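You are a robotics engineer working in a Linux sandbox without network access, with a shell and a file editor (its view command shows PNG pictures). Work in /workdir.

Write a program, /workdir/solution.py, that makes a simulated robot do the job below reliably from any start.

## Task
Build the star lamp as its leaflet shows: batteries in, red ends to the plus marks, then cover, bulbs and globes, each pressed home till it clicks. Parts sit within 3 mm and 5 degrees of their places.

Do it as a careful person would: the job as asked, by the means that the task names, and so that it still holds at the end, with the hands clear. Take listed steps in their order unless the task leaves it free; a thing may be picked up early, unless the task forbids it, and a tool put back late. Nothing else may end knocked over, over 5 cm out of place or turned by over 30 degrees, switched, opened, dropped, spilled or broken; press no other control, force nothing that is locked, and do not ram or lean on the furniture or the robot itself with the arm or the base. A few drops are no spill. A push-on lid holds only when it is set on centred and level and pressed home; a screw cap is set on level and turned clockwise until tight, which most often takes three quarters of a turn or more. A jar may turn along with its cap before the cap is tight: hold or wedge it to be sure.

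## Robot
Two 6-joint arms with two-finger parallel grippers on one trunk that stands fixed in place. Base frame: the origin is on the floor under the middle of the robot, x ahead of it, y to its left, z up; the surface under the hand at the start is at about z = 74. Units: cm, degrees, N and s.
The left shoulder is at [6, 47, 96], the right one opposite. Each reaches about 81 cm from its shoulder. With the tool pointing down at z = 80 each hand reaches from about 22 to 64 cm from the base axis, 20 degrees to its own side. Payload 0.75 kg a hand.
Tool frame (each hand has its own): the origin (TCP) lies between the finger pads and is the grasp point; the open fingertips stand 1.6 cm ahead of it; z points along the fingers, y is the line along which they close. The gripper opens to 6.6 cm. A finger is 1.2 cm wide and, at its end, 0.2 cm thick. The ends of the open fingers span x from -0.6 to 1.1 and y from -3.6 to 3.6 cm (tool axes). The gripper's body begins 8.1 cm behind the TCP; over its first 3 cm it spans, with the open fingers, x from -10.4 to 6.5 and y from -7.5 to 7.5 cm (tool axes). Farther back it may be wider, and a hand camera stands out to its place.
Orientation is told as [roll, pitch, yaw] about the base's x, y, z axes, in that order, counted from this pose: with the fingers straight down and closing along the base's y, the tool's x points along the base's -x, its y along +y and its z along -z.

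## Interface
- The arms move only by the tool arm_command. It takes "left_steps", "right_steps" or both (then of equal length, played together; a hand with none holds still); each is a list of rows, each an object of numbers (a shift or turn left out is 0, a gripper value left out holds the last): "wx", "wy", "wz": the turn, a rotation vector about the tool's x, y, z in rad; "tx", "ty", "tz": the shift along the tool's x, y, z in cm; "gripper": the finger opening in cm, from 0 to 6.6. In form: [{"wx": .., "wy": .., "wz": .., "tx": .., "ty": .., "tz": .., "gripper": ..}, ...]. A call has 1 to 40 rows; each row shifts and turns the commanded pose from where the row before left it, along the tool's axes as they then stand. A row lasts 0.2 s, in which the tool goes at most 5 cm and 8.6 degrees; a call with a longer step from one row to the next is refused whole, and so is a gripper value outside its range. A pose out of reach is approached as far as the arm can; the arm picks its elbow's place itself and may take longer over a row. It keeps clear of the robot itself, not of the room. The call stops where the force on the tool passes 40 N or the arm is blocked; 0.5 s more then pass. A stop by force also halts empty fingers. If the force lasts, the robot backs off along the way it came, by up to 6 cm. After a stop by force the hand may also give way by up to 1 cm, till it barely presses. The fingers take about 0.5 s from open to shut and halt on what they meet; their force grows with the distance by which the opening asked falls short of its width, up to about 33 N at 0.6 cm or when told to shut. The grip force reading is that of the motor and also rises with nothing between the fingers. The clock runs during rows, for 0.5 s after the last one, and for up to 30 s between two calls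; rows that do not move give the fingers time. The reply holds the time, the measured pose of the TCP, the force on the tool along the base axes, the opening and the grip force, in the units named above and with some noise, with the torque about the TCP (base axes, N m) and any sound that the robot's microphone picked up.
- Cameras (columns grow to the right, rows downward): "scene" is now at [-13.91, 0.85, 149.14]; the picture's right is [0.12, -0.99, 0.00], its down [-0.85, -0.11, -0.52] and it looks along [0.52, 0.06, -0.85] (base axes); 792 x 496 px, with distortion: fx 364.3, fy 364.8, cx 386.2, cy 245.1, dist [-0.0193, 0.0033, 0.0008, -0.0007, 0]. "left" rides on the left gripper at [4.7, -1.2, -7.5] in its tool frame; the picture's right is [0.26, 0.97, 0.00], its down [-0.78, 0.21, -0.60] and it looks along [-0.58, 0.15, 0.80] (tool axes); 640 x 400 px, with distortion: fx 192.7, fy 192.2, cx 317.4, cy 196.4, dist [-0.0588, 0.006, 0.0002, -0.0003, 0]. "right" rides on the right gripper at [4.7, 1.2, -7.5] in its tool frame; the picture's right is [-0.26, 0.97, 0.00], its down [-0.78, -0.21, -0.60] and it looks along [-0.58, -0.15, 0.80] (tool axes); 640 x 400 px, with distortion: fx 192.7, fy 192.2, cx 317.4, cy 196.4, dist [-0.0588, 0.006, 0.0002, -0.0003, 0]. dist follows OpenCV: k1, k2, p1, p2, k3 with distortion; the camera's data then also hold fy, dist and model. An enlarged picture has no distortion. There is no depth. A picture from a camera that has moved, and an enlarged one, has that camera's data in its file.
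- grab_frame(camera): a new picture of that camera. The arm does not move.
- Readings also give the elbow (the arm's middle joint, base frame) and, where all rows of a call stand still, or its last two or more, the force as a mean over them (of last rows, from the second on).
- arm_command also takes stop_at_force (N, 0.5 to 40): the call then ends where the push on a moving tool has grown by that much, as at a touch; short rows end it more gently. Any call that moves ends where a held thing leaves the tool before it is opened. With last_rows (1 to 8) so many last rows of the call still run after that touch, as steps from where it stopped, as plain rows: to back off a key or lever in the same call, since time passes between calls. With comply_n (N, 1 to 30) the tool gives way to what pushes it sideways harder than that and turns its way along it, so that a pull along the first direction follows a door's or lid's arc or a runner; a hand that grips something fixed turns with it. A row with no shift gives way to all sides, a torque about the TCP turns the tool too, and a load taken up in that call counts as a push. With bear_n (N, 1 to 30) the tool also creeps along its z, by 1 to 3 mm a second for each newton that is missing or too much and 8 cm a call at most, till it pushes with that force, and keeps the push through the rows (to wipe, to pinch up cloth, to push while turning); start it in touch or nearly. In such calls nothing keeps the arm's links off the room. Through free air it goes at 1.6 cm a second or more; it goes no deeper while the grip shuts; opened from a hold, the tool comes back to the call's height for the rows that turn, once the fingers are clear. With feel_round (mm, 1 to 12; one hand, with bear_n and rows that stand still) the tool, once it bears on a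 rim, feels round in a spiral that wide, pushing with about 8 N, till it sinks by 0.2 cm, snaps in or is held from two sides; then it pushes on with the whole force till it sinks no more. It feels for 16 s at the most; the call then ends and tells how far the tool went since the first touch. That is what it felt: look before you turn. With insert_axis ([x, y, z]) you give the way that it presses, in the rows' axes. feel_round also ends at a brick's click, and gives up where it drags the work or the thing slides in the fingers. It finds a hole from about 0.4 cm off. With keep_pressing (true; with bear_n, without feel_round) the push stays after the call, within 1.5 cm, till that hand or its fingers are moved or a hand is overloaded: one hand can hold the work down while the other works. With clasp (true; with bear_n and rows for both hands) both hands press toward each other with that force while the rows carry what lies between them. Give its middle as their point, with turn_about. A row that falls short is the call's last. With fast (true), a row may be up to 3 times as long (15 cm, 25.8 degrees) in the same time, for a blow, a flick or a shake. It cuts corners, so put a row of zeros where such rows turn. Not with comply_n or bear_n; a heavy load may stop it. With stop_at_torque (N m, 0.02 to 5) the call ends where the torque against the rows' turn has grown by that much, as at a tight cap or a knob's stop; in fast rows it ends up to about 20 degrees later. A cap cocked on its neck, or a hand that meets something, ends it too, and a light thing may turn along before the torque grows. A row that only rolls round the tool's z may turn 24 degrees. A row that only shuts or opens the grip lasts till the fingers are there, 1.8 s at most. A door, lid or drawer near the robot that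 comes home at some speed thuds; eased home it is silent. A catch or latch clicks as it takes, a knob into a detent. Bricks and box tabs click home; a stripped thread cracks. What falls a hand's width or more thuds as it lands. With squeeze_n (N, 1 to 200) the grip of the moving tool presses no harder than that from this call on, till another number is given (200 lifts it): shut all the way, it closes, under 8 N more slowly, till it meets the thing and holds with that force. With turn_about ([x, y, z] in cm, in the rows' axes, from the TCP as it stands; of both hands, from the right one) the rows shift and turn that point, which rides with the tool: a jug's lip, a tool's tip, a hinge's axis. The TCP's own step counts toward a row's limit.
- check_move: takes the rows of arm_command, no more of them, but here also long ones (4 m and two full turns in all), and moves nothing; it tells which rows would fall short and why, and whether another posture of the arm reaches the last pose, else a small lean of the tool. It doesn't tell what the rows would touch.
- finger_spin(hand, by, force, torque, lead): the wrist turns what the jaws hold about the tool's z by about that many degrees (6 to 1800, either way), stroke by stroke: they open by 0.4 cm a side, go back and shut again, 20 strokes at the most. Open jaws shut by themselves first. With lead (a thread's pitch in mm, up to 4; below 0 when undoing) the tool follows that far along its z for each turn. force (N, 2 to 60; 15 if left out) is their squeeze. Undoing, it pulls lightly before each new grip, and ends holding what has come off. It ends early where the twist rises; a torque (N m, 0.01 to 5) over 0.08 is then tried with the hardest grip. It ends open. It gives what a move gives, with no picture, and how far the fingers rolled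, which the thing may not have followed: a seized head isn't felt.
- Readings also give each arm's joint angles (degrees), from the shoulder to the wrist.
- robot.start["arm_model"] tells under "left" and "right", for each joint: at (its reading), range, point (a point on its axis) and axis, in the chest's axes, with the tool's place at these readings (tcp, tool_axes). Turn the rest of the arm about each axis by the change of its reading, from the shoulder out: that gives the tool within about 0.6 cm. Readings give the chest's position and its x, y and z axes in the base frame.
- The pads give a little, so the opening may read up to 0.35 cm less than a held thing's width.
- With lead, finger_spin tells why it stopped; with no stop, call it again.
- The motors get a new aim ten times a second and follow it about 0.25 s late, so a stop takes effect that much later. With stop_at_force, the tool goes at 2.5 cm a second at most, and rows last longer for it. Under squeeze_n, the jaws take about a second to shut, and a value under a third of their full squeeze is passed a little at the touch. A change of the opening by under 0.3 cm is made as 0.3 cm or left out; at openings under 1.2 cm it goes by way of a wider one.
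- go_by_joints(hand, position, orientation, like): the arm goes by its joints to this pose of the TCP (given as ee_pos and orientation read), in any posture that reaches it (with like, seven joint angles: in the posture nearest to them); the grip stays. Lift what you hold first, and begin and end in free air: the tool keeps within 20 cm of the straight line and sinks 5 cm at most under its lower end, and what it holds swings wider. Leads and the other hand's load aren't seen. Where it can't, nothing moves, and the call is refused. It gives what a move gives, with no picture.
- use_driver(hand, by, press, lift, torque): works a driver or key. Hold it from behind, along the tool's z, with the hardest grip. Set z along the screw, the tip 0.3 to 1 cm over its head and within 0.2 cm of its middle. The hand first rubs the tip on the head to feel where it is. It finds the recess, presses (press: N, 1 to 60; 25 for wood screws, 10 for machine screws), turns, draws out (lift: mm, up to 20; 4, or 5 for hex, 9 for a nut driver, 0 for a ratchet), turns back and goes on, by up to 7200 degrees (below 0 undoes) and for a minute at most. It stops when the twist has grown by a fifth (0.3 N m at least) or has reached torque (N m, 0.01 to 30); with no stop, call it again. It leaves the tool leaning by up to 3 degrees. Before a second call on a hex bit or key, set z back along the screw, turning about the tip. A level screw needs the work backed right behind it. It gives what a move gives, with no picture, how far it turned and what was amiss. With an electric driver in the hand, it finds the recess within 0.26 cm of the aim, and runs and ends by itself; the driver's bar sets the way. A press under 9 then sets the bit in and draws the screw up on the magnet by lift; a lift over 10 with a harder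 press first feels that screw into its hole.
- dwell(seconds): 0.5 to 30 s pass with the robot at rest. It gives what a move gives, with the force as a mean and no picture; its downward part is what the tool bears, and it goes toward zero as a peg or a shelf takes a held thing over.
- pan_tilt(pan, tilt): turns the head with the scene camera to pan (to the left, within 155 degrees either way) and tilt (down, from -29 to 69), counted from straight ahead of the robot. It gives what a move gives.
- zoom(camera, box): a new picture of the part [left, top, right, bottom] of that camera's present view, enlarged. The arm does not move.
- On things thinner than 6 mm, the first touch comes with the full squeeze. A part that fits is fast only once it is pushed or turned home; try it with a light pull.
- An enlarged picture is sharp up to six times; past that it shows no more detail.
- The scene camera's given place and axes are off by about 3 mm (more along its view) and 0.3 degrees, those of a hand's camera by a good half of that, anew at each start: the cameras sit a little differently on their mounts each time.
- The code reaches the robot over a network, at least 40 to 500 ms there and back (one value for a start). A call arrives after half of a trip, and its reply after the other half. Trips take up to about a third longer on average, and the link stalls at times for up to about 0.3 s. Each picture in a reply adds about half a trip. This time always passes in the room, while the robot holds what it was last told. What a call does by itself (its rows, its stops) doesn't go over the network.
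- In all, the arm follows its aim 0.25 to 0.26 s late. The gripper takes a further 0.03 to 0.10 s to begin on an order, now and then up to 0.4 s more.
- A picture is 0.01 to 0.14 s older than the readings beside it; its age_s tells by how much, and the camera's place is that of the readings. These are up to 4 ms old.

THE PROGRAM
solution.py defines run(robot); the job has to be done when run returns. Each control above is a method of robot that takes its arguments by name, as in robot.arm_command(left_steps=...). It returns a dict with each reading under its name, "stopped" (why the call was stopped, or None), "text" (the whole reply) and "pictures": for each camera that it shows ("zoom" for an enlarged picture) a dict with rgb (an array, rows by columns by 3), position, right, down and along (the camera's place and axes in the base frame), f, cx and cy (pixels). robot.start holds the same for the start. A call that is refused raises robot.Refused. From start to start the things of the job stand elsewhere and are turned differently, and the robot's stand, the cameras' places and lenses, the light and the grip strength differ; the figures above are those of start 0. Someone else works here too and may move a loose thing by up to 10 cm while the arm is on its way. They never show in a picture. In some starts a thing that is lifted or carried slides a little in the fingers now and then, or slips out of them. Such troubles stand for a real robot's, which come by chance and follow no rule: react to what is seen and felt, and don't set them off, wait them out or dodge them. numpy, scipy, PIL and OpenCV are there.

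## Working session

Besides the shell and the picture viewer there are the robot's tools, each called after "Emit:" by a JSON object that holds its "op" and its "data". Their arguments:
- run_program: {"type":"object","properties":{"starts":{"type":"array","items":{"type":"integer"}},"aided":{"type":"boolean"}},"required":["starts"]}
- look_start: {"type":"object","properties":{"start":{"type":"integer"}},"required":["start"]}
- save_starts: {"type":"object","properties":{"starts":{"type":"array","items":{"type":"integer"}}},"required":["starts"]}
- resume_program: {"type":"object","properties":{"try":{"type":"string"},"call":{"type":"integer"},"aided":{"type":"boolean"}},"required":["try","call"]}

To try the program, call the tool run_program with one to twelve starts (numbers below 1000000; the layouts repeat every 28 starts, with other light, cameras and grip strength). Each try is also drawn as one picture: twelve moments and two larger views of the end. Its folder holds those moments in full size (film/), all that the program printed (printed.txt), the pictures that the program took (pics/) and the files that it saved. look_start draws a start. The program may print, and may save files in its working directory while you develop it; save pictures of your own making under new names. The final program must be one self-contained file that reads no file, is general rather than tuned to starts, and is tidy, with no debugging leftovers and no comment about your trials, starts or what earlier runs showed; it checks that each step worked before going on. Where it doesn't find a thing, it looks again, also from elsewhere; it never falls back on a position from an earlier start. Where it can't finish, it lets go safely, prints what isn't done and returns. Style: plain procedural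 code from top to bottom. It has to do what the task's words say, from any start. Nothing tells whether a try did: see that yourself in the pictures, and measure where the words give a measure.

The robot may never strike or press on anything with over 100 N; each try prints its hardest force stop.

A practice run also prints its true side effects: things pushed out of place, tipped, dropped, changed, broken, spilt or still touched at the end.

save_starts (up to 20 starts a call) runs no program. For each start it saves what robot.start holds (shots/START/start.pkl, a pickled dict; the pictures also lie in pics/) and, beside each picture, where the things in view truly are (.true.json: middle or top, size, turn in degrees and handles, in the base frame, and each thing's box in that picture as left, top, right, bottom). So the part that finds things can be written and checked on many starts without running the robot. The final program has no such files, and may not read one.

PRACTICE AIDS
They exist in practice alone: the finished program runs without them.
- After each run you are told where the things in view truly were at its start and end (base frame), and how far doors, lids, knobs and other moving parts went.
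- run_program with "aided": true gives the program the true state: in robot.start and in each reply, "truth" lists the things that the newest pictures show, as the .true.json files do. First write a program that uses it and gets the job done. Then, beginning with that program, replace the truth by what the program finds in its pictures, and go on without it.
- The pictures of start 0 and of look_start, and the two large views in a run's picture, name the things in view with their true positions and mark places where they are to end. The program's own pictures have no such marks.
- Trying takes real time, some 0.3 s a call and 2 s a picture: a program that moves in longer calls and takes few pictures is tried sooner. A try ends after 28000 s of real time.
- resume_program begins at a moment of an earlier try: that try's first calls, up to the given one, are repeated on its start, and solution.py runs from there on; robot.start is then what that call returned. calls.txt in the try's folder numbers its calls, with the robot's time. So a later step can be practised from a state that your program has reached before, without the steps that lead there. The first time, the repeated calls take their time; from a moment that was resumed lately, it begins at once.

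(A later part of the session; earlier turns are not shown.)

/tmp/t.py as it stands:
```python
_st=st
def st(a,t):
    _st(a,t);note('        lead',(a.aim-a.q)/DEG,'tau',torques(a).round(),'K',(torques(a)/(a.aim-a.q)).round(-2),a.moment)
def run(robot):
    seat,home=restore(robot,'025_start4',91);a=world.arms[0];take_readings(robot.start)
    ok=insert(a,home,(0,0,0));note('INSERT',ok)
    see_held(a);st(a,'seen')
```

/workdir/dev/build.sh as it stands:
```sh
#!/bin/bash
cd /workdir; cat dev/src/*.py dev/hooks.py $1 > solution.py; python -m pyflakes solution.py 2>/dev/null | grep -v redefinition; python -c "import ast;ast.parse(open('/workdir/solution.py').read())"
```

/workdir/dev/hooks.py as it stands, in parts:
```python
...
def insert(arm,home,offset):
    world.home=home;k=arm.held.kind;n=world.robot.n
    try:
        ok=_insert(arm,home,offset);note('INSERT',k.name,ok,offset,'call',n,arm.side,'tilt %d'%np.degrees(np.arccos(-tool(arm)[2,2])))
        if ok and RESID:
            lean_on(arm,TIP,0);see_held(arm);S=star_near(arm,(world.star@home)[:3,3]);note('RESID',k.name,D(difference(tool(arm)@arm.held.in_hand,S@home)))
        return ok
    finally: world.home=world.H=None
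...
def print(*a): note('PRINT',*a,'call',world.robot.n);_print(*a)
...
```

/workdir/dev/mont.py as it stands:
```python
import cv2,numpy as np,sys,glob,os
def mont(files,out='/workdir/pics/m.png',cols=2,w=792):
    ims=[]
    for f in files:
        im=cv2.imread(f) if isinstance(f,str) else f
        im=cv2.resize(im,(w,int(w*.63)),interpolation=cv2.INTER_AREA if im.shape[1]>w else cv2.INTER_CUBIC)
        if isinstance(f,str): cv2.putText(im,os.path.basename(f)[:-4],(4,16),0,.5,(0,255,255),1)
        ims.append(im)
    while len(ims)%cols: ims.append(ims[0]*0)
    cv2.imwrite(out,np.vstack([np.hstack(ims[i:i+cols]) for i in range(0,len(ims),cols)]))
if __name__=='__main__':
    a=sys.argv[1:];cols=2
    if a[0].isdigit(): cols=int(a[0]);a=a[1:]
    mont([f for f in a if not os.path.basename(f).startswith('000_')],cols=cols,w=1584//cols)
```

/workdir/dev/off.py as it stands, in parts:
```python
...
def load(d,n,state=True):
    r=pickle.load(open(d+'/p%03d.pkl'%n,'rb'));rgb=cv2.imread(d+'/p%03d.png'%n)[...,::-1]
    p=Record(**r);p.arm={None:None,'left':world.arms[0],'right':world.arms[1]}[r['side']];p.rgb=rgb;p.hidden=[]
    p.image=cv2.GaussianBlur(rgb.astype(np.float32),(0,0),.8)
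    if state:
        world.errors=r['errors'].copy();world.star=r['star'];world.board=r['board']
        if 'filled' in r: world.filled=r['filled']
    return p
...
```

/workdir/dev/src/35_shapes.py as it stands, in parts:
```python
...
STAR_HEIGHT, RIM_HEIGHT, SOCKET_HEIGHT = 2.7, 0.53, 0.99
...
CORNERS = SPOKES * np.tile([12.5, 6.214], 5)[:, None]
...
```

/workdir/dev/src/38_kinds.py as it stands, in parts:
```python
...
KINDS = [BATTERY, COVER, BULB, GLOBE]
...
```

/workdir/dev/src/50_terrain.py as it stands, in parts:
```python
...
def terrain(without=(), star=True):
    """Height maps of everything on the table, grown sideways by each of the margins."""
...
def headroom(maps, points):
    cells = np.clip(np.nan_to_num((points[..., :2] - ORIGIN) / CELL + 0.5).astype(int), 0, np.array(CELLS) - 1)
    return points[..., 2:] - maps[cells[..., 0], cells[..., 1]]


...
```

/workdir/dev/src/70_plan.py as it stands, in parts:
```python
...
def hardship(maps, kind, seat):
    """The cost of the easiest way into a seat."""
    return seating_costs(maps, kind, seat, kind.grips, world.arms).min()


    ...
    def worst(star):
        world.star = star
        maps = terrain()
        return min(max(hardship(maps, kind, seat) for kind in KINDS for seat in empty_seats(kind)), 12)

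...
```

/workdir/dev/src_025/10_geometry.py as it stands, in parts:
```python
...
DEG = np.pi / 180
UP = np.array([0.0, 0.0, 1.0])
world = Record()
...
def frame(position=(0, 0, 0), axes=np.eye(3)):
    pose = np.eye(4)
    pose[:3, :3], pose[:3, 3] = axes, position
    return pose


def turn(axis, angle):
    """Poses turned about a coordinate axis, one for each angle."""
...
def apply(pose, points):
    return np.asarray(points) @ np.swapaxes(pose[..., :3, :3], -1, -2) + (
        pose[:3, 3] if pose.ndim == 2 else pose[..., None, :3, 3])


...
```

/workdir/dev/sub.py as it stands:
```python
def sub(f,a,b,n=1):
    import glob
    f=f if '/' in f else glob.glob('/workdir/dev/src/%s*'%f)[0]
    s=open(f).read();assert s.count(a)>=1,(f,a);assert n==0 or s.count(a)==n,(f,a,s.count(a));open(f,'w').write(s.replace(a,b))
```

```bash
cd /workdir; cat > /tmp/b.py <<'E'
exec(open('/workdir/dev/off.py').read())
L=pickle.load(open('dev/layouts.pkl','rb'));K={k.name:k for k in KINDS};world.errors=np.zeros(36)
for s in (1,4,10,12):
    world.board,star,ps=L[s];world.parts=[Record(kind=K[n],pose=p) for n,p in ps];world.filled={k:[] for k in K}
    world.star=star;m0=terrain(star=False)
    foot = apply(star, np.linspace(CORNERS, np.roll(CORNERS, 1, 0), 12).reshape(-1, 3)) - (STAR_HEIGHT - 0.1) * UP
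    for shift in [np.zeros(3)]+list(turn(2, np.array([0, 25, -25,50]) * DEG)[:, :3, 0] * -4.4):
        world.star=frame(shift)@star;maps=terrain()
        print(s,world.star[:2,3],min(headroom(m0, foot + shift * share)[:, 3].min() for share in (0.3, 0.6, 1)).round(2),[np.array([hardship(maps,k,i) for i in range(len(k.seats))]) for k in KINDS])
E
python /tmp/b.py | sed 's/array//g'
```

```text
1 [54.61  0.12] 0.1 [([3.22, 2.69]), ([0.]), ([2.21, 0.  , 0.  , 0.  , 0.  ]), ([3.48, 0.  , 0.  , 0.  , 0.  ])]
1 [50.21  0.12] 0.1 [([0.81, 1.62]), ([0.]), ([0.43, 0.  , 0.  , 0.  , 0.  ]), ([1.07, 0.  , 0.  , 0.  , 0.  ])]
1 [50.62 -1.74] 0.1 [([0.64, 1.62]), ([0.]), ([0.29, 0.  , 0.  , 0.  , 0.  ]), ([0.6, 0. , 0. , 0. , 0. ])]
1 [50.62  1.98] 0.1 [([0.6 , 1.62]), ([0.]), ([0.27, 0.  , 0.  , 0.  , 0.  ]), ([0.55, 0.  , 0.  , 0.  , 0.  ])]
1 [51.78 -3.25] 0.1 [([0.6 , 2.34]), ([0.]), ([0.34, 0.  , 0.  , 0.  , 0.  ]), ([0.63, 0.  , 0.  , 0.  , 0.  ])]
4 [53.92 -0.41] 0.1 [([2.42, 1.98]), ([0.]), ([1.63, 0.  , 0.  , 0.  , 0.  ]), ([2.75, 0.  , 0.  , 0.  , 0.  ])]
4 [49.52 -0.41] 0.1 [([0.73, 1.62]), ([0.]), ([0.24, 0.  , 0.  , 0.  , 0.  ]), ([0.55, 0.  , 0.  , 0.  , 0.  ])]
4 [49.93 -2.27] 0.1 [([0.38, 0.92]), ([0.]), ([0.2, 0. , 0. , 0. , 0. ]), ([0.4, 0. , 0. , 0. , 0. ])]
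4 [49.93  1.45] 0.1 [([0.52, 1.24]), ([0.]), ([0.21, 0.  , 0.  , 0.  , 0.  ]), ([0.46, 0.  , 0.  , 0.  , 0.  ])]
4 [51.09 -3.78] 0.1 [([0.38, 1.62]), ([0.]), ([0.2, 0. , 0. , 0. , 0. ]), ([0.4, 0. , 0. , 0. , 0. ])]
10 [54.61  0.51] 0.1 [([2.84, 2.35]), ([0.]), ([1.91, 0.  , 0.  , 0.  , 0.  ]), ([3.11, 0.  , 0.  , 0.  , 0.  ])]
10 [50.21  0.51] 0.1 [([0.76, 1.62]), ([0.]), ([0.37, 0.  , 0.  , 0.  , 0.  ]), ([0.82, 0.  , 0.  , 0.  , 0.  ])]
10 [50.62 -1.35] 0.1 [([0.45, 1.62]), ([0.]), ([0.37, 0.  , 0.  , 0.  , 0.  ]), ([0.75, 0.  , 0.  , 0.  , 0.  ])]
10 [50.62  2.37] 0.1 [([0.47, 1.62]), ([0.]), ([0.21, 0.  , 0.  , 0.  , 0.  ]), ([0.45, 0.  , 0.  , 0.  , 0.  ])]
10 [51.78 -2.86] 0.1 [([0.74, 1.62]), ([0.]), ([0.4, 0. , 0. , 0. , 0. ]), ([0.79, 0.  , 0.  , 0.  , 0.  ])]
12 [54.61  0.02] 0.1 [([3.25, 2.7 ]), ([0.]), ([2.24, 0.  , 0.  , 0.  , 0.  ]), ([2.76, 0.  , 0.  , 0.  , 0.  ])]
12 [50.21  0.02] 0.1 [([0.83, 1.62]), ([0.]), ([0.43, 0.  , 0.  , 0.  , 0.  ]), ([1.08, 0.  , 0.  , 0.  , 0.  ])]
12 [50.62 -1.84] 0.1 [([0.64, 1.62]), ([0.]), ([0.26, 0.  , 0.  , 0.  , 0.  ]), ([0.56, 0.  , 0.  , 0.  , 0.  ])]
12 [50.62  1.88] 0.1 [([0.64, 1.62]), ([0.]), ([0.29, 0.  , 0.  , 0.  , 0.  ]), ([0.58, 0.  , 0.  , 0.  , 0.  ])]
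12 [51.78 -3.35] 0.1 [([0.56, 2.3 ]), ([0.]), ([0.31, 0.  , 0.  , 0.  , 0.  ]), ([0.59, 0.  , 0.  , 0.  , 0.  ])]
```

```bash
cd /workdir; python - <<'E'
import sys;sys.path.insert(0,'dev')
from sub import sub
sub('70','worst(star) - 2.5, None','worst(star) - 1, None')
sub('70','if best > 1 else []','if best > 1.2 else []')
E
python dev/t_plan.py | cut -c1-60; echo 'RESID=True' > /tmp/t.py; dev/build.sh /tmp/t.py
```

```text
0 [54.  0.] | ba R2.7, SLIDE [-4.  -1.9] R1.3, | co R0.3, | 
1 [55.  0.] | ba SLIDE [-4.4  0. ] R0.7, R1.5, | co R0.3, | 
3 [54.  1.] | ba R2.5, R*3.9, L1.9, | co SLIDE [-4.4  0. ] R
4 [54. -0.] | ba SLIDE [-4.  -1.9] R0.3, R1.1, | co R0.2, | 
5 [60. -5.] | ba SLIDE [-4.4  0. ] R0.9, R1.6, | co R0.4, | 
6 [55. -0.] | ba SLIDE [-4.4  0. ] R0.9, R2.0, | co R0.3, | 
7 [55. -5.] | ba R0.8, R2.5, | co R0.3, | bu L0.0, L0.0, L0.
8 [54. -1.] | ba SLIDE [-4.4  0. ] R0.5, R2.5, | co R0.3, | 
9 [55. -5.] | ba R0.8, R1.3, | co R0.3, | bu L0.0, L0.0, L0.
10 [55.  1.] | ba SLIDE [-4.4  0. ] R0.9, R1.3, | co R0.7, |
11 [55.  0.] | ba SLIDE [-4.  -1.9] R0.6, R1.2, | co R0.3, |
12 [55.  0.] | ba SLIDE [-4.4  0. ] R0.7, R1.7, | co R0.4, |
13 [54.  0.] | ba SLIDE [-2.8  3.4] R3.0, R*2.9, L0.9, | co 
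14 [54.  0.] | ba SLIDE [-4.   1.9] R1.5, R2.0, | co R0.5, |
15 [60. -5.] | ba SLIDE [-4.4  0. ] R1.0, R1.6, | co R0.4, |
16 [55. -9.] | ba R0.3, R1.7, | co R0.1, | bu L0.0, L0.2, L*
19 [55. 10.] | ba L*2.7, L0.3, R*3.2, L1.2, | co R*2.1, L0.1
```

Emit:
{"op": "run_program", "data": {"starts": [2,3,5,16,17,19]}}

```text
start 2: the program ran to its end; ended at 293 s after 250 calls; force stops 1, the hardest at 40 N; side effects: star cell1 is still touched; picture: runs/027_start2/film.png
truly, at the start (base frame, cm): marquee star middle [56.1, -5.0, 76.7], turned -90.0 degrees; green battery middle [48.3, -43.4, 75.6], turned -107.0 degrees; green battery middle [34.7, -26.6, 74.7], turned 49.0 degrees; battery cover middle [48.1, -34.9, 75.9], turned -77.0 degrees; amber bulb middle [30.6, -16.9, 74.7], turned 17.0 degrees; amber bulb middle [49.7, 28.2, 75.5], turned -80.0 degrees; amber bulb middle [41.5, 14.4, 75.6], turned 43.0 degrees; amber bulb middle [46.0, 26.4, 75.5], turned -1.0 degrees; amber bulb middle [42.2, 26.4, 75.6], turned 67.0 degrees; white globe middle [64.5, 22.2, 76.7], turned -138.0 degrees; white globe middle [58.6, 26.2, 76.7], turned 123.0 degrees; white globe middle [64.9, -37.8, 76.7], turned 49.0 degrees; white globe middle [56.6, -41.3, 76.7], turned -71.0 degrees; white globe middle [67.7, -25.4, 76.7], turned -90.0 degrees; star lamp board middle [56.2, -5.0, 74.9], turned -90.0 degrees
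truly, at the end (base frame, cm): marquee star middle [52.6, -8.4, 76.7], turned -91.0 degrees; green battery middle [41.1, -52.3, 106.5], turned -11.0 degrees; green battery middle [34.7, -26.6, 74.7], turned 49.0 degrees; battery cover middle [47.7, -35.3, 75.9], turned -77.0 degrees; amber bulb middle [30.6, -16.9, 74.7], turned 17.0 degrees; amber bulb middle [49.3, 27.8, 75.6], turned -80.0 degrees; amber bulb middle [41.1, 14.0, 75.6], turned 43.0 degrees; amber bulb middle [45.6, 26.0, 75.6], turned -1.0 degrees; amber bulb middle [41.8, 26.0, 75.6], turned 67.0 degrees; white globe middle [64.1, 21.8, 76.7], turned -138.0 degrees; white globe middle [58.2, 25.8, 76.7], turned 122.0 degrees; white globe middle [64.5, -38.2, 76.7], turned 49.0 degrees; white globe middle [56.2, -41.7, 76.7], turned -71.0 degrees; white globe middle [67.3, -25.8, 76.7], turned -90.0 degrees
Setback: the right arm was stopped: stopped in row 3 (right hand): the force on the tool passed its limit at 40 N (the readings are from after the stop); the commanded pose is now the measured one.
Setback: the battery does not go in.
Setback: there is no place to lay the battery down.
Setback: there is no place to lay the battery down.
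Setback: there is no place to lay the battery down.
Setback: there is no place to lay the battery down.
Setback: there is no place to lay the battery down.
Setback: there is no place to lay the battery down.
Setback: there is no place to lay the battery down.
Setback: there is no place to lay the battery down.
The hands could not be cleared away: there is no place to lay the battery down.
Not done: 2 x battery, 1 x cover, 5 x bulb, 5 x globe.

start 3: the program ran to its end; ended at 828 s after 591 calls; force stops 0; side effects: none; picture: runs/027_start3/film.png
truly, at the start (base frame, cm): marquee star middle [56.1, 0.0, 76.7], turned -90.0 degrees; green battery middle [51.1, -35.0, 75.6], turned 67.0 degrees; green battery middle [42.1, -16.2, 75.6], turned -91.0 degrees; battery cover middle [43.3, -27.2, 75.9], turned 9.0 degrees; amber bulb middle [38.1, -14.9, 74.6], turned -101.0 degrees; amber bulb middle [43.1, 19.2, 75.5], turned -70.0 degrees; amber bulb middle [48.0, 16.1, 75.5], turned -29.0 degrees; amber bulb middle [42.0, 33.2, 75.5], turned 3.0 degrees; amber bulb middle [40.5, 29.4, 75.5], turned -54.0 degrees; white globe middle [58.8, 26.8, 76.7], turned 104.0 degrees; white globe middle [59.6, 32.3, 76.7], turned 36.0 degrees; white globe middle [68.3, -15.1, 76.7], turned 90.0 degrees; white globe middle [71.3, -25.7, 76.7], turned 150.0 degrees; white globe middle [55.5, -28.9, 76.7], turned 1.0 degrees; star lamp board middle [56.2, 0.0, 74.9], turned -90.0 degrees
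truly, at the end (base frame, cm): marquee star middle [46.1, -2.9, 76.7], turned -91.0 degrees; green battery middle [46.1, -2.9, 76.4], turned -91.0 degrees; green battery middle [43.6, -2.9, 76.4], turned -91.0 degrees; battery cover middle [44.9, -2.9, 78.3], turned -91.0 degrees; amber bulb middle [38.1, -14.9, 74.6], turned -101.0 degrees; amber bulb middle [43.2, 18.6, 75.6], turned -82.0 degrees; amber bulb middle [29.7, -0.2, 74.6], turned 61.0 degrees; amber bulb middle [38.3, -7.4, 79.1], turned 119.0 degrees; amber bulb middle [47.5, 4.7, 79.1], turned 27.0 degrees; white globe middle [58.8, 26.7, 76.7], turned 104.0 degrees; white globe middle [59.6, 32.2, 76.7], turned 36.0 degrees; white globe middle [68.3, -15.2, 76.7], turned 90.0 degrees; white globe middle [71.3, -25.8, 76.7], turned 150.0 degrees; white globe middle [55.5, -29.0, 76.7], turned 1.0 degrees
Setback: the bulb does not go in.
Setback: the bulb does not go in.
Setback: the fingers did not get hold.
Setback: the bulb is not where it was.
Setback: the right arm was stopped: stopped in row 25 (right hand): the arm was blocked (arm near the robot's body); the commanded pose is now the measured one.
Setback: the fingers did not get hold.
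Setback: the bulb is not where it was.
Setback: the bulb is not where it was.
Setback: the bulb is not where it was.
Setback: the fingers did not get hold.
Setback: the bulb is not where it was.
Setback: the bulb is not where it was.
Not done: 3 x bulb, 5 x globe.

start 5: the program ran to its end; ended at 1070 s after 770 calls; force stops 1, the hardest at 40 N; side effects: none; picture: runs/027_start5/film.png
truly, at the start (base frame, cm): marquee star middle [61.1, -5.0, 76.7], turned -90.0 degrees; green battery middle [39.8, -29.7, 74.7], turned -75.0 degrees; green battery middle [36.4, -20.4, 74.7], turned -48.0 degrees; battery cover middle [50.4, -40.6, 75.9], turned -123.0 degrees; amber bulb middle [46.3, 20.3, 75.5], turned -7.0 degrees; amber bulb middle [53.4, 14.4, 75.5], turned 82.0 degrees; amber bulb middle [41.7, 13.4, 74.6], turned 171.0 degrees; amber bulb middle [48.7, 24.6, 75.5], turned -75.0 degrees; amber bulb middle [39.9, 32.6, 74.7], turned 162.0 degrees; white globe middle [57.8, 18.4, 76.7], turned -63.0 degrees; white globe middle [72.9, 18.0, 76.7], turned 3.0 degrees; white globe middle [65.0, -21.1, 76.7], turned 28.0 degrees; white globe middle [67.7, -33.7, 76.7], turned -23.0 degrees; white globe middle [62.9, -39.2, 76.7], turned -127.0 degrees
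truly, at the end (base frame, cm): marquee star middle [56.5, 15.5, 79.7], turned -108.0 degrees; green battery middle [56.6, 15.6, 79.4], turned -107.0 degrees; green battery middle [54.2, 16.4, 79.3], turned -108.0 degrees; battery cover middle [55.2, 15.5, 81.2], turned -107.0 degrees; amber bulb middle [59.6, 21.6, 84.1], turned 72.0 degrees; amber bulb middle [52.7, 14.0, 75.6], turned 82.0 degrees; amber bulb middle [41.7, 13.4, 74.6], turned 171.0 degrees; amber bulb middle [47.9, 24.2, 75.6], turned -75.0 degrees; amber bulb middle [50.3, 21.7, 82.9], turned 113.0 degrees; white globe middle [57.4, 18.5, 76.7], turned -61.0 degrees; white globe middle [72.2, 17.6, 76.7], turned 3.0 degrees; white globe middle [64.3, -21.5, 76.7], turned 28.0 degrees; white globe middle [67.0, -34.1, 76.7], turned -23.0 degrees; white globe middle [62.2, -39.6, 76.7], turned -127.0 degrees
Setback: the right arm was stopped: stopped in row 3 (right hand): the force on the tool passed its limit at 40 N (the readings are from after the stop); the commanded pose is now the measured one.
Setback: the battery does not go in.
Setback: the battery is not in the fingers as it should be.
Setback: the battery does not go in.
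Setback: the battery is not in the fingers as it should be.
Setback: the bulb is not in the fingers as it should be.
Setback: the bulb is not in the fingers as it should be.
Setback: the left arm was stopped: stopped in row 14 (left hand): the held thing left the tool; the commanded pose is now the measured one.
Setback: the star is not to be seen.
Setback: the star is not to be seen.
Setback: the star is not to be seen.
Setback: the star is not to be seen.
Setback: the star is not to be seen.
Setback: the star is not to be seen.
Setback: the star is not to be seen.
Not done: 4 x bulb, 5 x globe.

start 16: the program ran to its end; ended at 1015 s after 618 calls; force stops 1, the hardest at 40 N; side effects: none; picture: runs/027_start16/film.png
truly, at the start (base frame, cm): marquee star middle [56.1, -10.0, 76.7], turned -90.0 degrees; green battery middle [35.4, -21.8, 74.7], turned -41.0 degrees; green battery middle [50.2, -32.3, 75.6], turned -142.0 degrees; battery cover middle [44.5, -42.6, 75.9], turned 59.0 degrees; amber bulb middle [41.2, 11.9, 75.6], turned 163.0 degrees; amber bulb middle [38.1, 10.9, 74.6], turned -166.0 degrees; amber bulb middle [48.2, 6.1, 75.6], turned 72.0 degrees; amber bulb middle [50.6, 25.5, 75.5], turned -36.0 degrees; amber bulb middle [45.1, 21.0, 75.5], turned -90.0 degrees; white globe middle [65.2, 20.8, 76.7], turned 156.0 degrees; white globe middle [65.4, 5.9, 76.7], turned -105.0 degrees; white globe middle [66.1, -42.8, 76.7], turned 161.0 degrees; white globe middle [58.6, -42.2, 76.7], turned 33.0 degrees; white globe middle [68.8, -26.8, 76.7], turned -60.0 degrees; star lamp board middle [56.2, -10.0, 74.9], turned -90.0 degrees
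truly, at the end (base frame, cm): marquee star middle [53.2, -10.0, 76.7], turned -89.0 degrees; green battery middle [53.2, -10.0, 76.5], turned -88.0 degrees; green battery middle [50.7, -10.0, 76.4], turned -89.0 degrees; battery cover middle [52.0, -10.0, 78.3], turned 91.0 degrees; amber bulb middle [54.3, -2.4, 79.1], turned 129.0 degrees; amber bulb middle [60.0, -9.9, 79.1], turned -126.0 degrees; amber bulb middle [45.6, -14.8, 79.1], turned 175.0 degrees; white globe middle [49.7, 12.5, 76.4], turned -138.0 degrees; white globe middle [65.3, 5.9, 76.7], turned -105.0 degrees; white globe middle [45.4, -5.4, 79.5], turned 103.0 degrees; white globe middle [45.6, -14.8, 79.5], turned -56.0 degrees; white globe middle [54.6, -17.6, 79.5], turned -38.0 degrees
Setback: the right arm was stopped: stopped in row 3 (right hand): the force on the tool passed its limit at 40 N (the readings are from after the stop); the commanded pose is now the measured one.
Setback: the battery is not in the fingers as it should be.
Setback: the globe is not in the fingers as it should be.
Setback: the globe is not in the fingers as it should be.
Setback: the globe is not where it was.
Setback: the globe is not where it was.
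Setback: the fingers did not get hold.
Setback: the globe is not where it was.
Setback: the globe is not where it was.
Setback: no hand can take a globe.
Setback: the globe is not where it was.
Setback: a straight move is out of reach.
Not done: 2 x globe.

start 17: the program ran to its end; ended at 413 s after 207 calls; force stops 7, the hardest at 48 N; side effects: star body is still touched; picture: runs/027_start17/film.png
truly, at the start (base frame, cm): marquee star middle [56.1, -5.0, 76.7], turned -90.0 degrees; green battery middle [30.5, -14.5, 74.7], turned 145.0 degrees; green battery middle [46.5, -40.1, 75.6], turned 165.0 degrees; battery cover middle [40.3, -28.4, 75.9], turned 82.0 degrees; amber bulb middle [37.8, 20.0, 74.6], turned -159.0 degrees; amber bulb middle [49.6, 29.2, 75.5], turned 80.0 degrees; amber bulb middle [28.3, 10.5, 74.6], turned 50.0 degrees; amber bulb middle [40.5, 25.2, 75.5], turned 34.0 degrees; amber bulb middle [46.3, 26.5, 75.5], turned -80.0 degrees; white globe middle [61.2, 11.9, 76.7], turned -22.0 degrees; white globe middle [61.3, 24.0, 76.7], turned -56.0 degrees; white globe middle [56.5, -20.7, 76.7], turned 21.0 degrees; white globe middle [54.2, -36.1, 76.7], turned -65.0 degrees; white globe middle [60.5, -41.1, 76.7], turned -20.0 degrees; star lamp board middle [56.2, -5.0, 74.9], turned -90.0 degrees
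truly, at the end (base frame, cm): marquee star middle [49.5, -10.9, 76.7], turned -87.0 degrees; green battery middle [35.8, -2.1, 74.7], turned -95.0 degrees; green battery middle [49.6, -10.9, 76.5], turned -88.0 degrees; battery cover middle [41.2, -27.9, 75.9], turned 82.0 degrees; amber bulb middle [37.8, 20.0, 74.6], turned -159.0 degrees; amber bulb middle [50.8, 29.7, 75.6], turned 61.0 degrees; amber bulb middle [28.3, 10.5, 74.6], turned 50.0 degrees; amber bulb middle [41.7, 25.7, 75.6], turned -153.0 degrees; amber bulb middle [47.5, 26.5, 75.6], turned -72.0 degrees; white globe middle [62.3, 12.2, 76.7], turned -23.0 degrees; white globe middle [62.5, 24.3, 76.7], turned -56.0 degrees; white globe middle [57.4, -20.3, 76.7], turned 21.0 degrees; white globe middle [61.2, -40.7, 76.7], turned -20.0 degrees; star lamp board middle [57.2, -4.6, 74.9], turned -90.0 degrees; star lamp leaflet middle [83.8, -5.0, 87.3], turned -90.0 degrees
Setback: the fingers did not get hold.
Setback: the fingers did not get hold.
Setback: the battery is not in the fingers as it should be.
Setback: the star is not where it was.
Setback: the right arm was stopped: stopped in row 6 (right hand): the held thing left the tool; the commanded pose is now the measured one.
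Setback: the right arm was stopped: stopped in row 4 (right hand): the force on the tool passed its limit at 40 N (the readings are from after the stop); the commanded pose is now the measured one.
Setback: the right arm was stopped: stopped in row 3 (right hand): the force on the tool passed its limit at 40 N (the readings are from after the stop); the commanded pose is now the measured one.
Setback: the right arm was stopped: stopped in row 3 (right hand): the force on the tool passed its limit at 44 N (the readings are from after the stop); the commanded pose is now the measured one.
Setback: the right arm was stopped: stopped in row 3 (right hand): the force on the tool passed its limit at 40 N (the readings are from after the stop); the commanded pose is now the measured one.
Setback: the right arm was stopped: stopped in row 3 (right hand): the force on the tool passed its limit at 48 N (the readings are from after the stop); the commanded pose is now the measured one.
Setback: the right arm was stopped: stopped in row 3 (right hand): the force on the tool passed its limit at 44 N (the readings are from after the stop); the commanded pose is now the measured one.
The hands could not be cleared away: the right arm was stopped: stopped in row 3 (right hand): the force on the tool passed its limit at 40 N (the readings are from after the stop); the commanded pose is now the measured one.
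Not done: 1 x battery, 1 x cover, 5 x bulb, 5 x globe.

start 19: the program ran to its end; ended at 1151 s after 663 calls; force stops 2, the hardest at 40 N; side effects: none; picture: runs/027_start19/film.png
truly, at the start (base frame, cm): marquee star middle [56.1, 10.0, 76.7], turned -90.0 degrees; green battery middle [29.2, -9.9, 74.7], turned 142.0 degrees; green battery middle [49.7, -18.7, 75.6], turned -73.0 degrees; battery cover middle [46.7, -27.4, 75.9], turned -5.0 degrees; amber bulb middle [33.5, 3.9, 74.6], turned 170.0 degrees; amber bulb middle [49.8, 37.1, 75.5], turned -72.0 degrees; amber bulb middle [39.8, 28.2, 75.5], turned 36.0 degrees; amber bulb middle [41.6, 47.8, 75.5], turned -54.0 degrees; amber bulb middle [47.3, 46.9, 75.5], turned -40.0 degrees; white globe middle [64.4, 44.8, 76.7], turned 89.0 degrees; white globe middle [63.1, 39.2, 76.7], turned -1.0 degrees; white globe middle [60.9, -26.2, 76.7], turned 12.0 degrees; white globe middle [55.0, -26.2, 76.7], turned -83.0 degrees; white globe middle [65.3, -18.3, 76.7], turned -71.0 degrees; star lamp board middle [56.2, 10.0, 74.9], turned -90.0 degrees
truly, at the end (base frame, cm): marquee star middle [55.0, 10.9, 76.7], turned -90.0 degrees; green battery middle [52.6, 10.9, 76.4], turned -90.0 degrees; battery cover middle [53.8, 10.9, 78.3], turned 90.0 degrees; amber bulb middle [47.4, 15.6, 79.1], turned -132.0 degrees; amber bulb middle [56.3, 3.3, 79.2], turned 111.0 degrees; amber bulb middle [61.8, 10.9, 79.1], turned 120.0 degrees; amber bulb middle [47.4, 6.2, 79.1], turned 129.0 degrees; amber bulb middle [56.3, 18.5, 79.1], turned 132.0 degrees; white globe middle [64.6, 44.7, 76.7], turned 89.0 degrees; white globe middle [63.3, 39.1, 76.7], turned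 -1.0 degrees; white globe middle [60.9, -26.3, 76.7], turned 12.0 degrees; white globe middle [55.0, -26.3, 76.7], turned -83.0 degrees; white globe middle [65.3, -18.4, 76.7], turned -71.0 degrees
Setback: the fingers did not get hold.
Setback: the fingers did not get hold.
Setback: the left arm was stopped: stopped in row 3 (left hand): the force on the tool passed its limit at 40 N (the readings are from after the stop); the commanded pose is now the measured one.
Setback: the cover is not in the fingers as it should be.
Setback: the left arm was stopped: stopped in row 3 (left hand): the force on the tool passed its limit at 40 N (the readings are from after the stop); the commanded pose is now the measured one.
Setback: no hand can take a bulb.
Setback: no hand can take a bulb.
Setback: no hand can take a bulb.
Setback: no hand can take a bulb.
Setback: no hand can take a bulb.
Setback: no hand can take a bulb.
Setback: no hand can take a bulb.
Setback: no hand can take a bulb.
Setback: no hand can take a bulb.
Not done: 1 x bulb, 5 x globe.
```

```bash
cd /workdir; cat > dev/lg.sh <<'E'
#!/bin/bash
# lg.sh run start from to
awk -v a=${3:-0} -v b=${4:-99999} '$1>=a && $1<=b' /workdir/runs/$(printf %03d $1)_start$2/log.txt | grep -v '^ *[0-9]* star p[0-9]* ok' | sed -E 's/ +/ /g; s/\[ /[/g; s/ \]/]/g; s/!! None .*\[.heard: ([a-z, ]*).\]/HEARD \1/; s/!! stopped.*/STOP/; s/0\.([0-9])/.\1/g' | cut -c1-${5:-150}
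E
chmod +x dev/lg.sh; dev/lg.sh 27 2 70 235 | grep -v parts | head -75
```

```text
 82 PLAN battery [48.09 -43.49 75.33] right call 39 cost .7 pitch -69 tilt 21 open 3.0
 91 fit p22 battery 88 .98 [-.14 .14 .01 -.41 .02 .19]
 96 grasp right off [.09 .06 .03 .12 .13 -.08] width 1.3 of 1.43 ff 27.6
 98 fit p23 battery 46 .92 [.06 .01 -.06 .02 -1.15 -.26] in hand [.46 .01 1.22] [-.93 .01 -.38]
 103 fit p24 battery 40 .80 [-.01 -.02 .02 .04 .16 -.21] in hand [.45 -.01 1.25] [-.93 .01 -.38]
 103 fit p24 battery 41 .82 [-.14 -.01 .37 -0. .53 -.12] in hand [.46 -0. 1.23] [-.93 .01 -.37]
 106 lined [.03 .02 2.08 -.25 .1 -.2] [12.3, 7.3, -4.6] 1.3
 107 dip [0. -0. 1.88 -.25 .1 -.3] [2.5, 1.7, 3.6] 1.3
 108 lean 5 [-.52 -.17 1.08 -1.23 .96 .45] [-4.5, -2.0, 3.4] 1.3
 110 lean 11 [-.87 -.26 .59 -1.88 1.56 .69] [-.5, 2.7, 9.3] 1.3
 111 lean 16 [-.97 -.33 .57 -2.19 1.62 1.13] [19.3, 14.6, 15.2] 1.3
 112 lean 20 [-1.47 -.82 -.06 -3.59 2.64 1.41] [3.0, 3.4, 16.2] 1.3
 113 lean 24 [-1.76 -.85 -.19 -4.03 3.18 1.2] [25.3, 21.2, 21.4] 1.24
 115 lean 0 [-1.86 -.67 -0. -4.14 3.17 1.3] [-.1, -.2, -.7] 1.15
 117 down [-1.83 -.8 2.61 -4.56 3.42 1.29] [1.1, .5, -5.4] 1.11
 117 INSERT battery False [0. 0. 0.] call 48 right tilt 18
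 117 fit p27 battery 31 .70 [.38 -.06 -.48 .09 1.77 -.26] in hand [.84 -.06 .74] [-.94 .01 -.34]
 117 fit p27 battery 33 .75 [.3 -.05 -.15 .13 1.82 -.34] in hand [.87 -.05 .7] [-.94 .01 -.34]
 119 lined [.12 .15 2.68 .06 .03 .05] [-1.3, -1.0, 3.0] 1.11
 121 dip [-.05 -.03 1.68 -.26 .38 .18] [.9, 2.3, 3.8] 1.09
 122 lean 5 [-.54 -.27 .78 -1.34 1.44 .46] [2.1, 3.5, 2.5] 1.09
 123 lean 11 [-.64 -.31 .67 -1.55 1.52 .49] [13.0, 1.9, 11.7] 1.09
 124 lean 16 [-.71 -.4 .66 -1.84 1.4 .86] [23.3, 17.1, 15.0] 1.09
 126 lean 20 [-.86 -.53 .62 -2.27 1.75 .88] [18.2, 13.8, 19.5] 1.09
 127 lean 24 [-1.02 -.7 .6 -2.71 2.2 1.23] [21.4, 17.5, 21.5] 1.07
 128 lean 0 [-1.04 -.67 .62 -2.7 2. 1.27] [12.3, 9.7, .8] 1.09
 130 down [-.98 -.62 2.52 -2.69 1.9 1.44] [4.5, 3.5, -6.1] 1.09
 130 INSERT battery False [0. 0. 0.] call 61 right tilt 18
 130 fit p30 battery 36 .80 [.2 .01 -.05 -.13 -.54 .46] in hand [1.07 -.05 .64] [-.94 .01 -.35]
 130 fit p30 battery 39 .87 [.1 .03 .16 -.09 -2.21 .27] in hand [1.09 -.02 .48] [-.93 .01 -.38]
 132 lined [.32 .06 2.35 -.34 -.01 .4] [16.0, 12.2, -6.0] 1.09
 133 dip [.09 -.11 1.46 -.5 .72 .09] [-13.6, -9.6, 3.0] 1.09
 135 down [.34 .03 1.02 .37 -.24 -.32] [-1.3, -1.5, 5.1] 1.09
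 136 lean 5 [.28 .1 .96 .57 -.22 -.42] [9.1, 8.0, 6.6] 1.09
 137 lean 11 [.24 .05 .95 .56 -.13 -.59] [2.5, 15.2, 1.6] 1.07
 138 lean 16 [.08 -.1 .95 .34 .13 -.47] [21.7, 16.9, 15.3] 1.07
 140 lean 20 [-.11 -.27 .93 -.08 .38 -.56] [22.3, 17.7, 18.0] 1.07
 141 lean 24 [-.3 -.41 .89 -.4 .73 -.32] [26.3, 19.6, 2.1] 1.07
 142 lean 0 [-.49 -.56 .93 -.52 1. -.41] [-7.9, -5.2, -2.4] 1.07
 144 down [-.54 -.64 2.85 -.72 .99 -.41] [.6, .6, -6.7] 1.09
 144 INSERT battery False [.16 0. 0.] call 73 right tilt 22
 144 fit p33 battery 37 .82 [.01 -0. -.07 -.02 1.05 .03] in hand [1.1 -.03 .41] [-.93 .01 -.36]
 144 fit p33 battery 38 .84 [.15 -0. -.42 0. .94 .02] in hand [1.1 -.03 .43] [-.93 .01 -.36]
 147 lined [.08 .17 2.95 .2 -.05 .25] [-14.1, -8.0, 2.0] 1.09
 149 dip [-.11 -.06 1.79 -.45 .56 .4] [-3.5, -2.7, 2.9] 1.09
 150 lean 5 [-.48 -.18 1.25 -.9 1.28 .47] [1.6, 2.4, 3.3] 1.07
 151 lean 11 [-.63 -.2 1.05 -1.02 1.55 .57] [1.6, 7.9, 11.1] 1.07
 152 lean 16 [-.68 -.25 1.04 -1.12 1.54 .57] [21.6, 16.1, 15.6] 1.07
 154 lean 20 [-.76 -.33 1.02 -1.23 1.73 .44] [23.9, 18.0, 18.0] 1.07
 155 STOP
 155 PRINT Setback: the right arm was stopped: stopped in row 3 (right hand): the force on the tool passed its limit at 40 N (the readings are from af
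 173 fit p42 battery 38 .86 [-.02 .02 -0. -.1 -1.21 .12] in hand [1.08 -.01 .43] [-.92 .01 -.38]
 176 lined [.14 .11 2.44 .04 -.06 .08] [2.8, 1.6, 2.4] 1.07
 177 dip [-.12 -.09 1.54 -.39 .47 -0.] [.9, 1.6, 3.8] 1.07
 179 down [.05 .09 .91 .24 .04 .01] [-1.6, -.5, 4.0] 1.07
 180 lean 5 [.07 .1 .88 .34 .05 -.19] [14.6, 1.1, 8.3] 1.07
 181 lean 11 [.05 .07 .87 .33 .14 -.45] [12.2, 9.3, 11.7] 1.07
 182 lean 16 [-.02 -.01 .86 .22 .32 -.68] [15.1, 11.2, 14.4] 1.07
 184 lean 20 [-.14 -.11 .86 0. .58 -.46] [23.2, 18.0, 18.6] 1.07
 185 lean 24 [-.35 -.27 .8 -.44 1.21 -.51] [15.3, 12.8, 23.1] 1.07
 186 lean 0 [-.43 -.33 .82 -.65 1.39 -.64] [-5.3, -3.6, -1.4] 1.07
 188 down [-.54 -.54 2.4 -1.28 2.01 -.99] [.9, -.3, -6.7] 1.07
 188 INSERT battery False [0. 0. 0.] call 109 right tilt 22
 188 fit p45 battery 37 .84 [0. -.02 -.04 .11 .4 -.2] in hand [1.08 -.02 .39] [-.93 .01 -.37]
 192 lined [.13 .09 2.51 -.1 -.06 .06] [-8.2, -5.2, .8] 1.07
 193 dip [-.02 .02 1.66 -.44 .58 -.09] [-8.5, -5.3, 2.8] 1.07
 195 lean 5 [-.34 -.11 1.12 -.88 1.21 -.04] [5.8, 5.0, 6.7] 1.07
 196 lean 11 [-.35 -.12 1.11 -.88 1.21 -.04] [11.9, 8.2, 12.5] 1.07
 197 lean 16 [-.34 -.13 1.11 -.88 1.21 -.14] [9.0, 7.2, 13.8] 1.07
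 198 lean 20 [-.35 -.15 1.11 -.88 1.3 -.21] [2.7, 15.9, 17.9] 1.07
 199 lean 24 [-.38 -.23 1.1 -1.09 1.48 -.14] [18.7, 14.2, 2.2] 1.07
 201 lean 0 [-.41 -.21 1.11 -.77 1.22 -.44] [11.9, 8.5, -.8] 1.07
 202 down [-.34 -.22 2.66 -.87 1.12 -.68] [1.8, 1.5, -5.6] 1.07
 202 INSERT battery False [0. 0. 0.] call 123 right tilt 22
 202 fit p48 battery 37 .84 [-0. -0. .05 .01 -.71 .03] in hand [1.07 -.03 .44] [-.92 .01 -.39]
```

```bash
cd /workdir; for s in 2 3 5 16 17 19; do echo == $s; grep -E 'INSERT|RESID' runs/027_start$s/log.txt | sed -E 's/ +/ /g; s/INSERT//; s/\[ /[/g; s/ \]/]/g; s/0\.([0-9])/.\1/g; s/\[0\. 0\. 0\.\]//; s/RESID [a-z]*/R/; s/ call / c/; s/ tilt / t/; s/ left/ L/; s/ right/ R/' | tr '\n' ';' | sed 's/  */ /g'; echo; done
```

```text
== 2
 117 battery False c48 R t18; 130 battery False c61 R t18; 144 battery False [.16 0. 0.] c73 R t22; 188 battery False c109 R t22; 202 battery False c123 R t22; 216 battery False [.16 0. 0.] c138 R t24; 230 battery False [-.16 0. 0.] c151 R t23; 236 battery False [.05 -.15 0.] c165 R t23; 253 battery False [.05 .15 0.] c173 R t24;
== 3
 144 battery True c64 R t21; 145 R [-.06 -.02 -.25 -1.8 1.63 .33]; 201 battery False c104 R t6; 214 battery False c118 R t6; 224 battery True [.16 0. 0.] c131 R t7; 225 R [-.05 -.02 .06 -2.16 .6 -.03]; 259 cover True c159 R t5; 260 R [.01 -.01 -.01 -.63 .4 -.04]; 306 bulb False c189 L t52; 319 bulb False c203 L t51; 335 bulb False [.16 0. 0.] c216 L t50; 347 bulb False [-.16 0. 0.] c232 L t51; 361 bulb False [.05 -.15 0.] c244 L t50; 376 bulb False [.05 .15 0.] c258 L t49; 410 bulb False c283 L t49; 422 bulb False c295 L t49; 436 bulb False [.16 0. 0.] c307 L t50; 449 bulb False [-.16 0. 0.] c321 L t49; 455 bulb False [.05 -.15 0.] c334 L t52; 468 bulb False [.05 .15 0.] c341 L t48; 543 bulb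 False c380 L t44; 552 bulb True c392 L t45; 553 R [.02 -.03 -.08 .14 -.07 1.67]; 590 bulb True c418 L t49; 591 R [-.03 .01 .01 1.06 .28 -.36];
== 5
 148 battery False c63 R t20; 166 battery False c75 R t22; 187 battery False [.16 0. 0.] c90 R t18; 205 battery False [-.16 0. 0.] c109 R t22; 211 battery False [.05 -.15 0.] c125 R t23; 255 battery False c158 R t23; 271 battery False c166 R t28; 286 battery False [.16 0. 0.] c180 R t30; 301 battery False [-.16 0. 0.] c193 R t28; 318 battery False [.05 -.15 0.] c206 R t32; 336 battery False [.05 .15 0.] c220 R t35; 414 battery True c267 R t15; 488 battery False c310 R t10; 503 battery True c324 R t4; 505 R [-.03 .11 -.17 -.37 .83 .61]; 557 battery False c357 R t9; 574 battery False c376 R t9; 591 battery False [.16 0. 0.] c392 R t9; 608 battery False [-.16 0. 0.] c407 R t11; 626 battery False [.05 -.15 0.] c423 R t10; 633 battery False [.05 .15 0.] c438 R t9; 675 battery False c456 R t9; 693 battery False c474 R t10; 708 battery False [.16 0. 0.] c489 R t11; 726 battery False [-.16 0. 0.] c503 R t11; 742 battery False [.05 -.15 0.] c519 R t9; 816 battery False c559 R t6; 827 battery True c577 R t7; 828 R [-.07 .07 -.01 .48 -.3 .7]; 865 cover True c606 R t0; 866 R [.02 .01 -.05 -.44 -.09 .24]; 911 bulb True c635 L t53; 912 R [-0. -.03 -.07 1.15 .74 .76]; 968 bulb False c664 L t52; 1010 bulb False c690 L t52; 1027 bulb False c704 L t52; 1042 bulb True [.16 0. 0.] c719 L t51;
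== 16
 118 battery True c48 R t19; 120 R [-.05 -.05 -.18 .41 -.08 .67]; 190 battery False c106 R t15; 248 battery True c145 R t6; 250 R [-.05 .01 .01 -1.49 .14 .09]; 284 cover True c172 R t7; 285 R [-0. .01 -.04 -.5 .14 -.01]; 335 bulb False c201 L t47; 346 bulb True c213 L t49; 347 R [-.09 -.12 -.41 -.36 -1.16 .41]; 385 bulb True c240 L t46; 387 R [.08 -.11 -.47 1.41 1.5 -.32]; 428 bulb True c267 L t51; 429 R [.07 -.11 -.33 1.64 .95 1.51]; 512 bulb False c309 R t50; 520 bulb True c319 R t48; 522 R [.03 .01 -.02 -.87 .76 .41]; 600 bulb True c363 R t43; 601 R [-.01 .04 -.19 .34 -.03 1.27]; 645 globe True c389 R t5; 646 R [-.02 .01 .02 -.41 -.03 -.37]; 705 globe True c419 R t16; 706 R [-.09 -.03 -.14 -.45 2.06 -1.66]; 752 globe True c453 R t41; 753 R [-.02 .01 -.02 -.8 .39 1.56]; 799 globe False c483 L t34;
== 17
 182 battery True c66 R t22; 184 R [-.07 -.02 -.05 -2.01 -.07 .19]; 341 battery True c147 R t13;
== 19
 224 battery True c102 L t11; 225 R [.06 -.25 -.28 -.55 .19 -.24]; 299 battery True c145 L t13; 301 R [-.04 .05 -.1 -.27 -.28 -.2]; 497 cover True c249 L t12; 498 R [-.05 -.06 -0. .36 .12 .21]; 536 bulb True c276 L t39; 537 R [.04 -.02 -.12 .39 .92 -.43]; 579 bulb True c303 L t49; 580 R [.19 -.12 -.34 .3 .78 -.11]; 620 bulb True c329 L t53; 621 R [-.1 -.28 -.43 -.52 .95 -.67]; 657 bulb True c356 L t50; 658 R [-.01 -.04 -.12 .53 .75 -.94]; 700 bulb False c383 L t46;
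```

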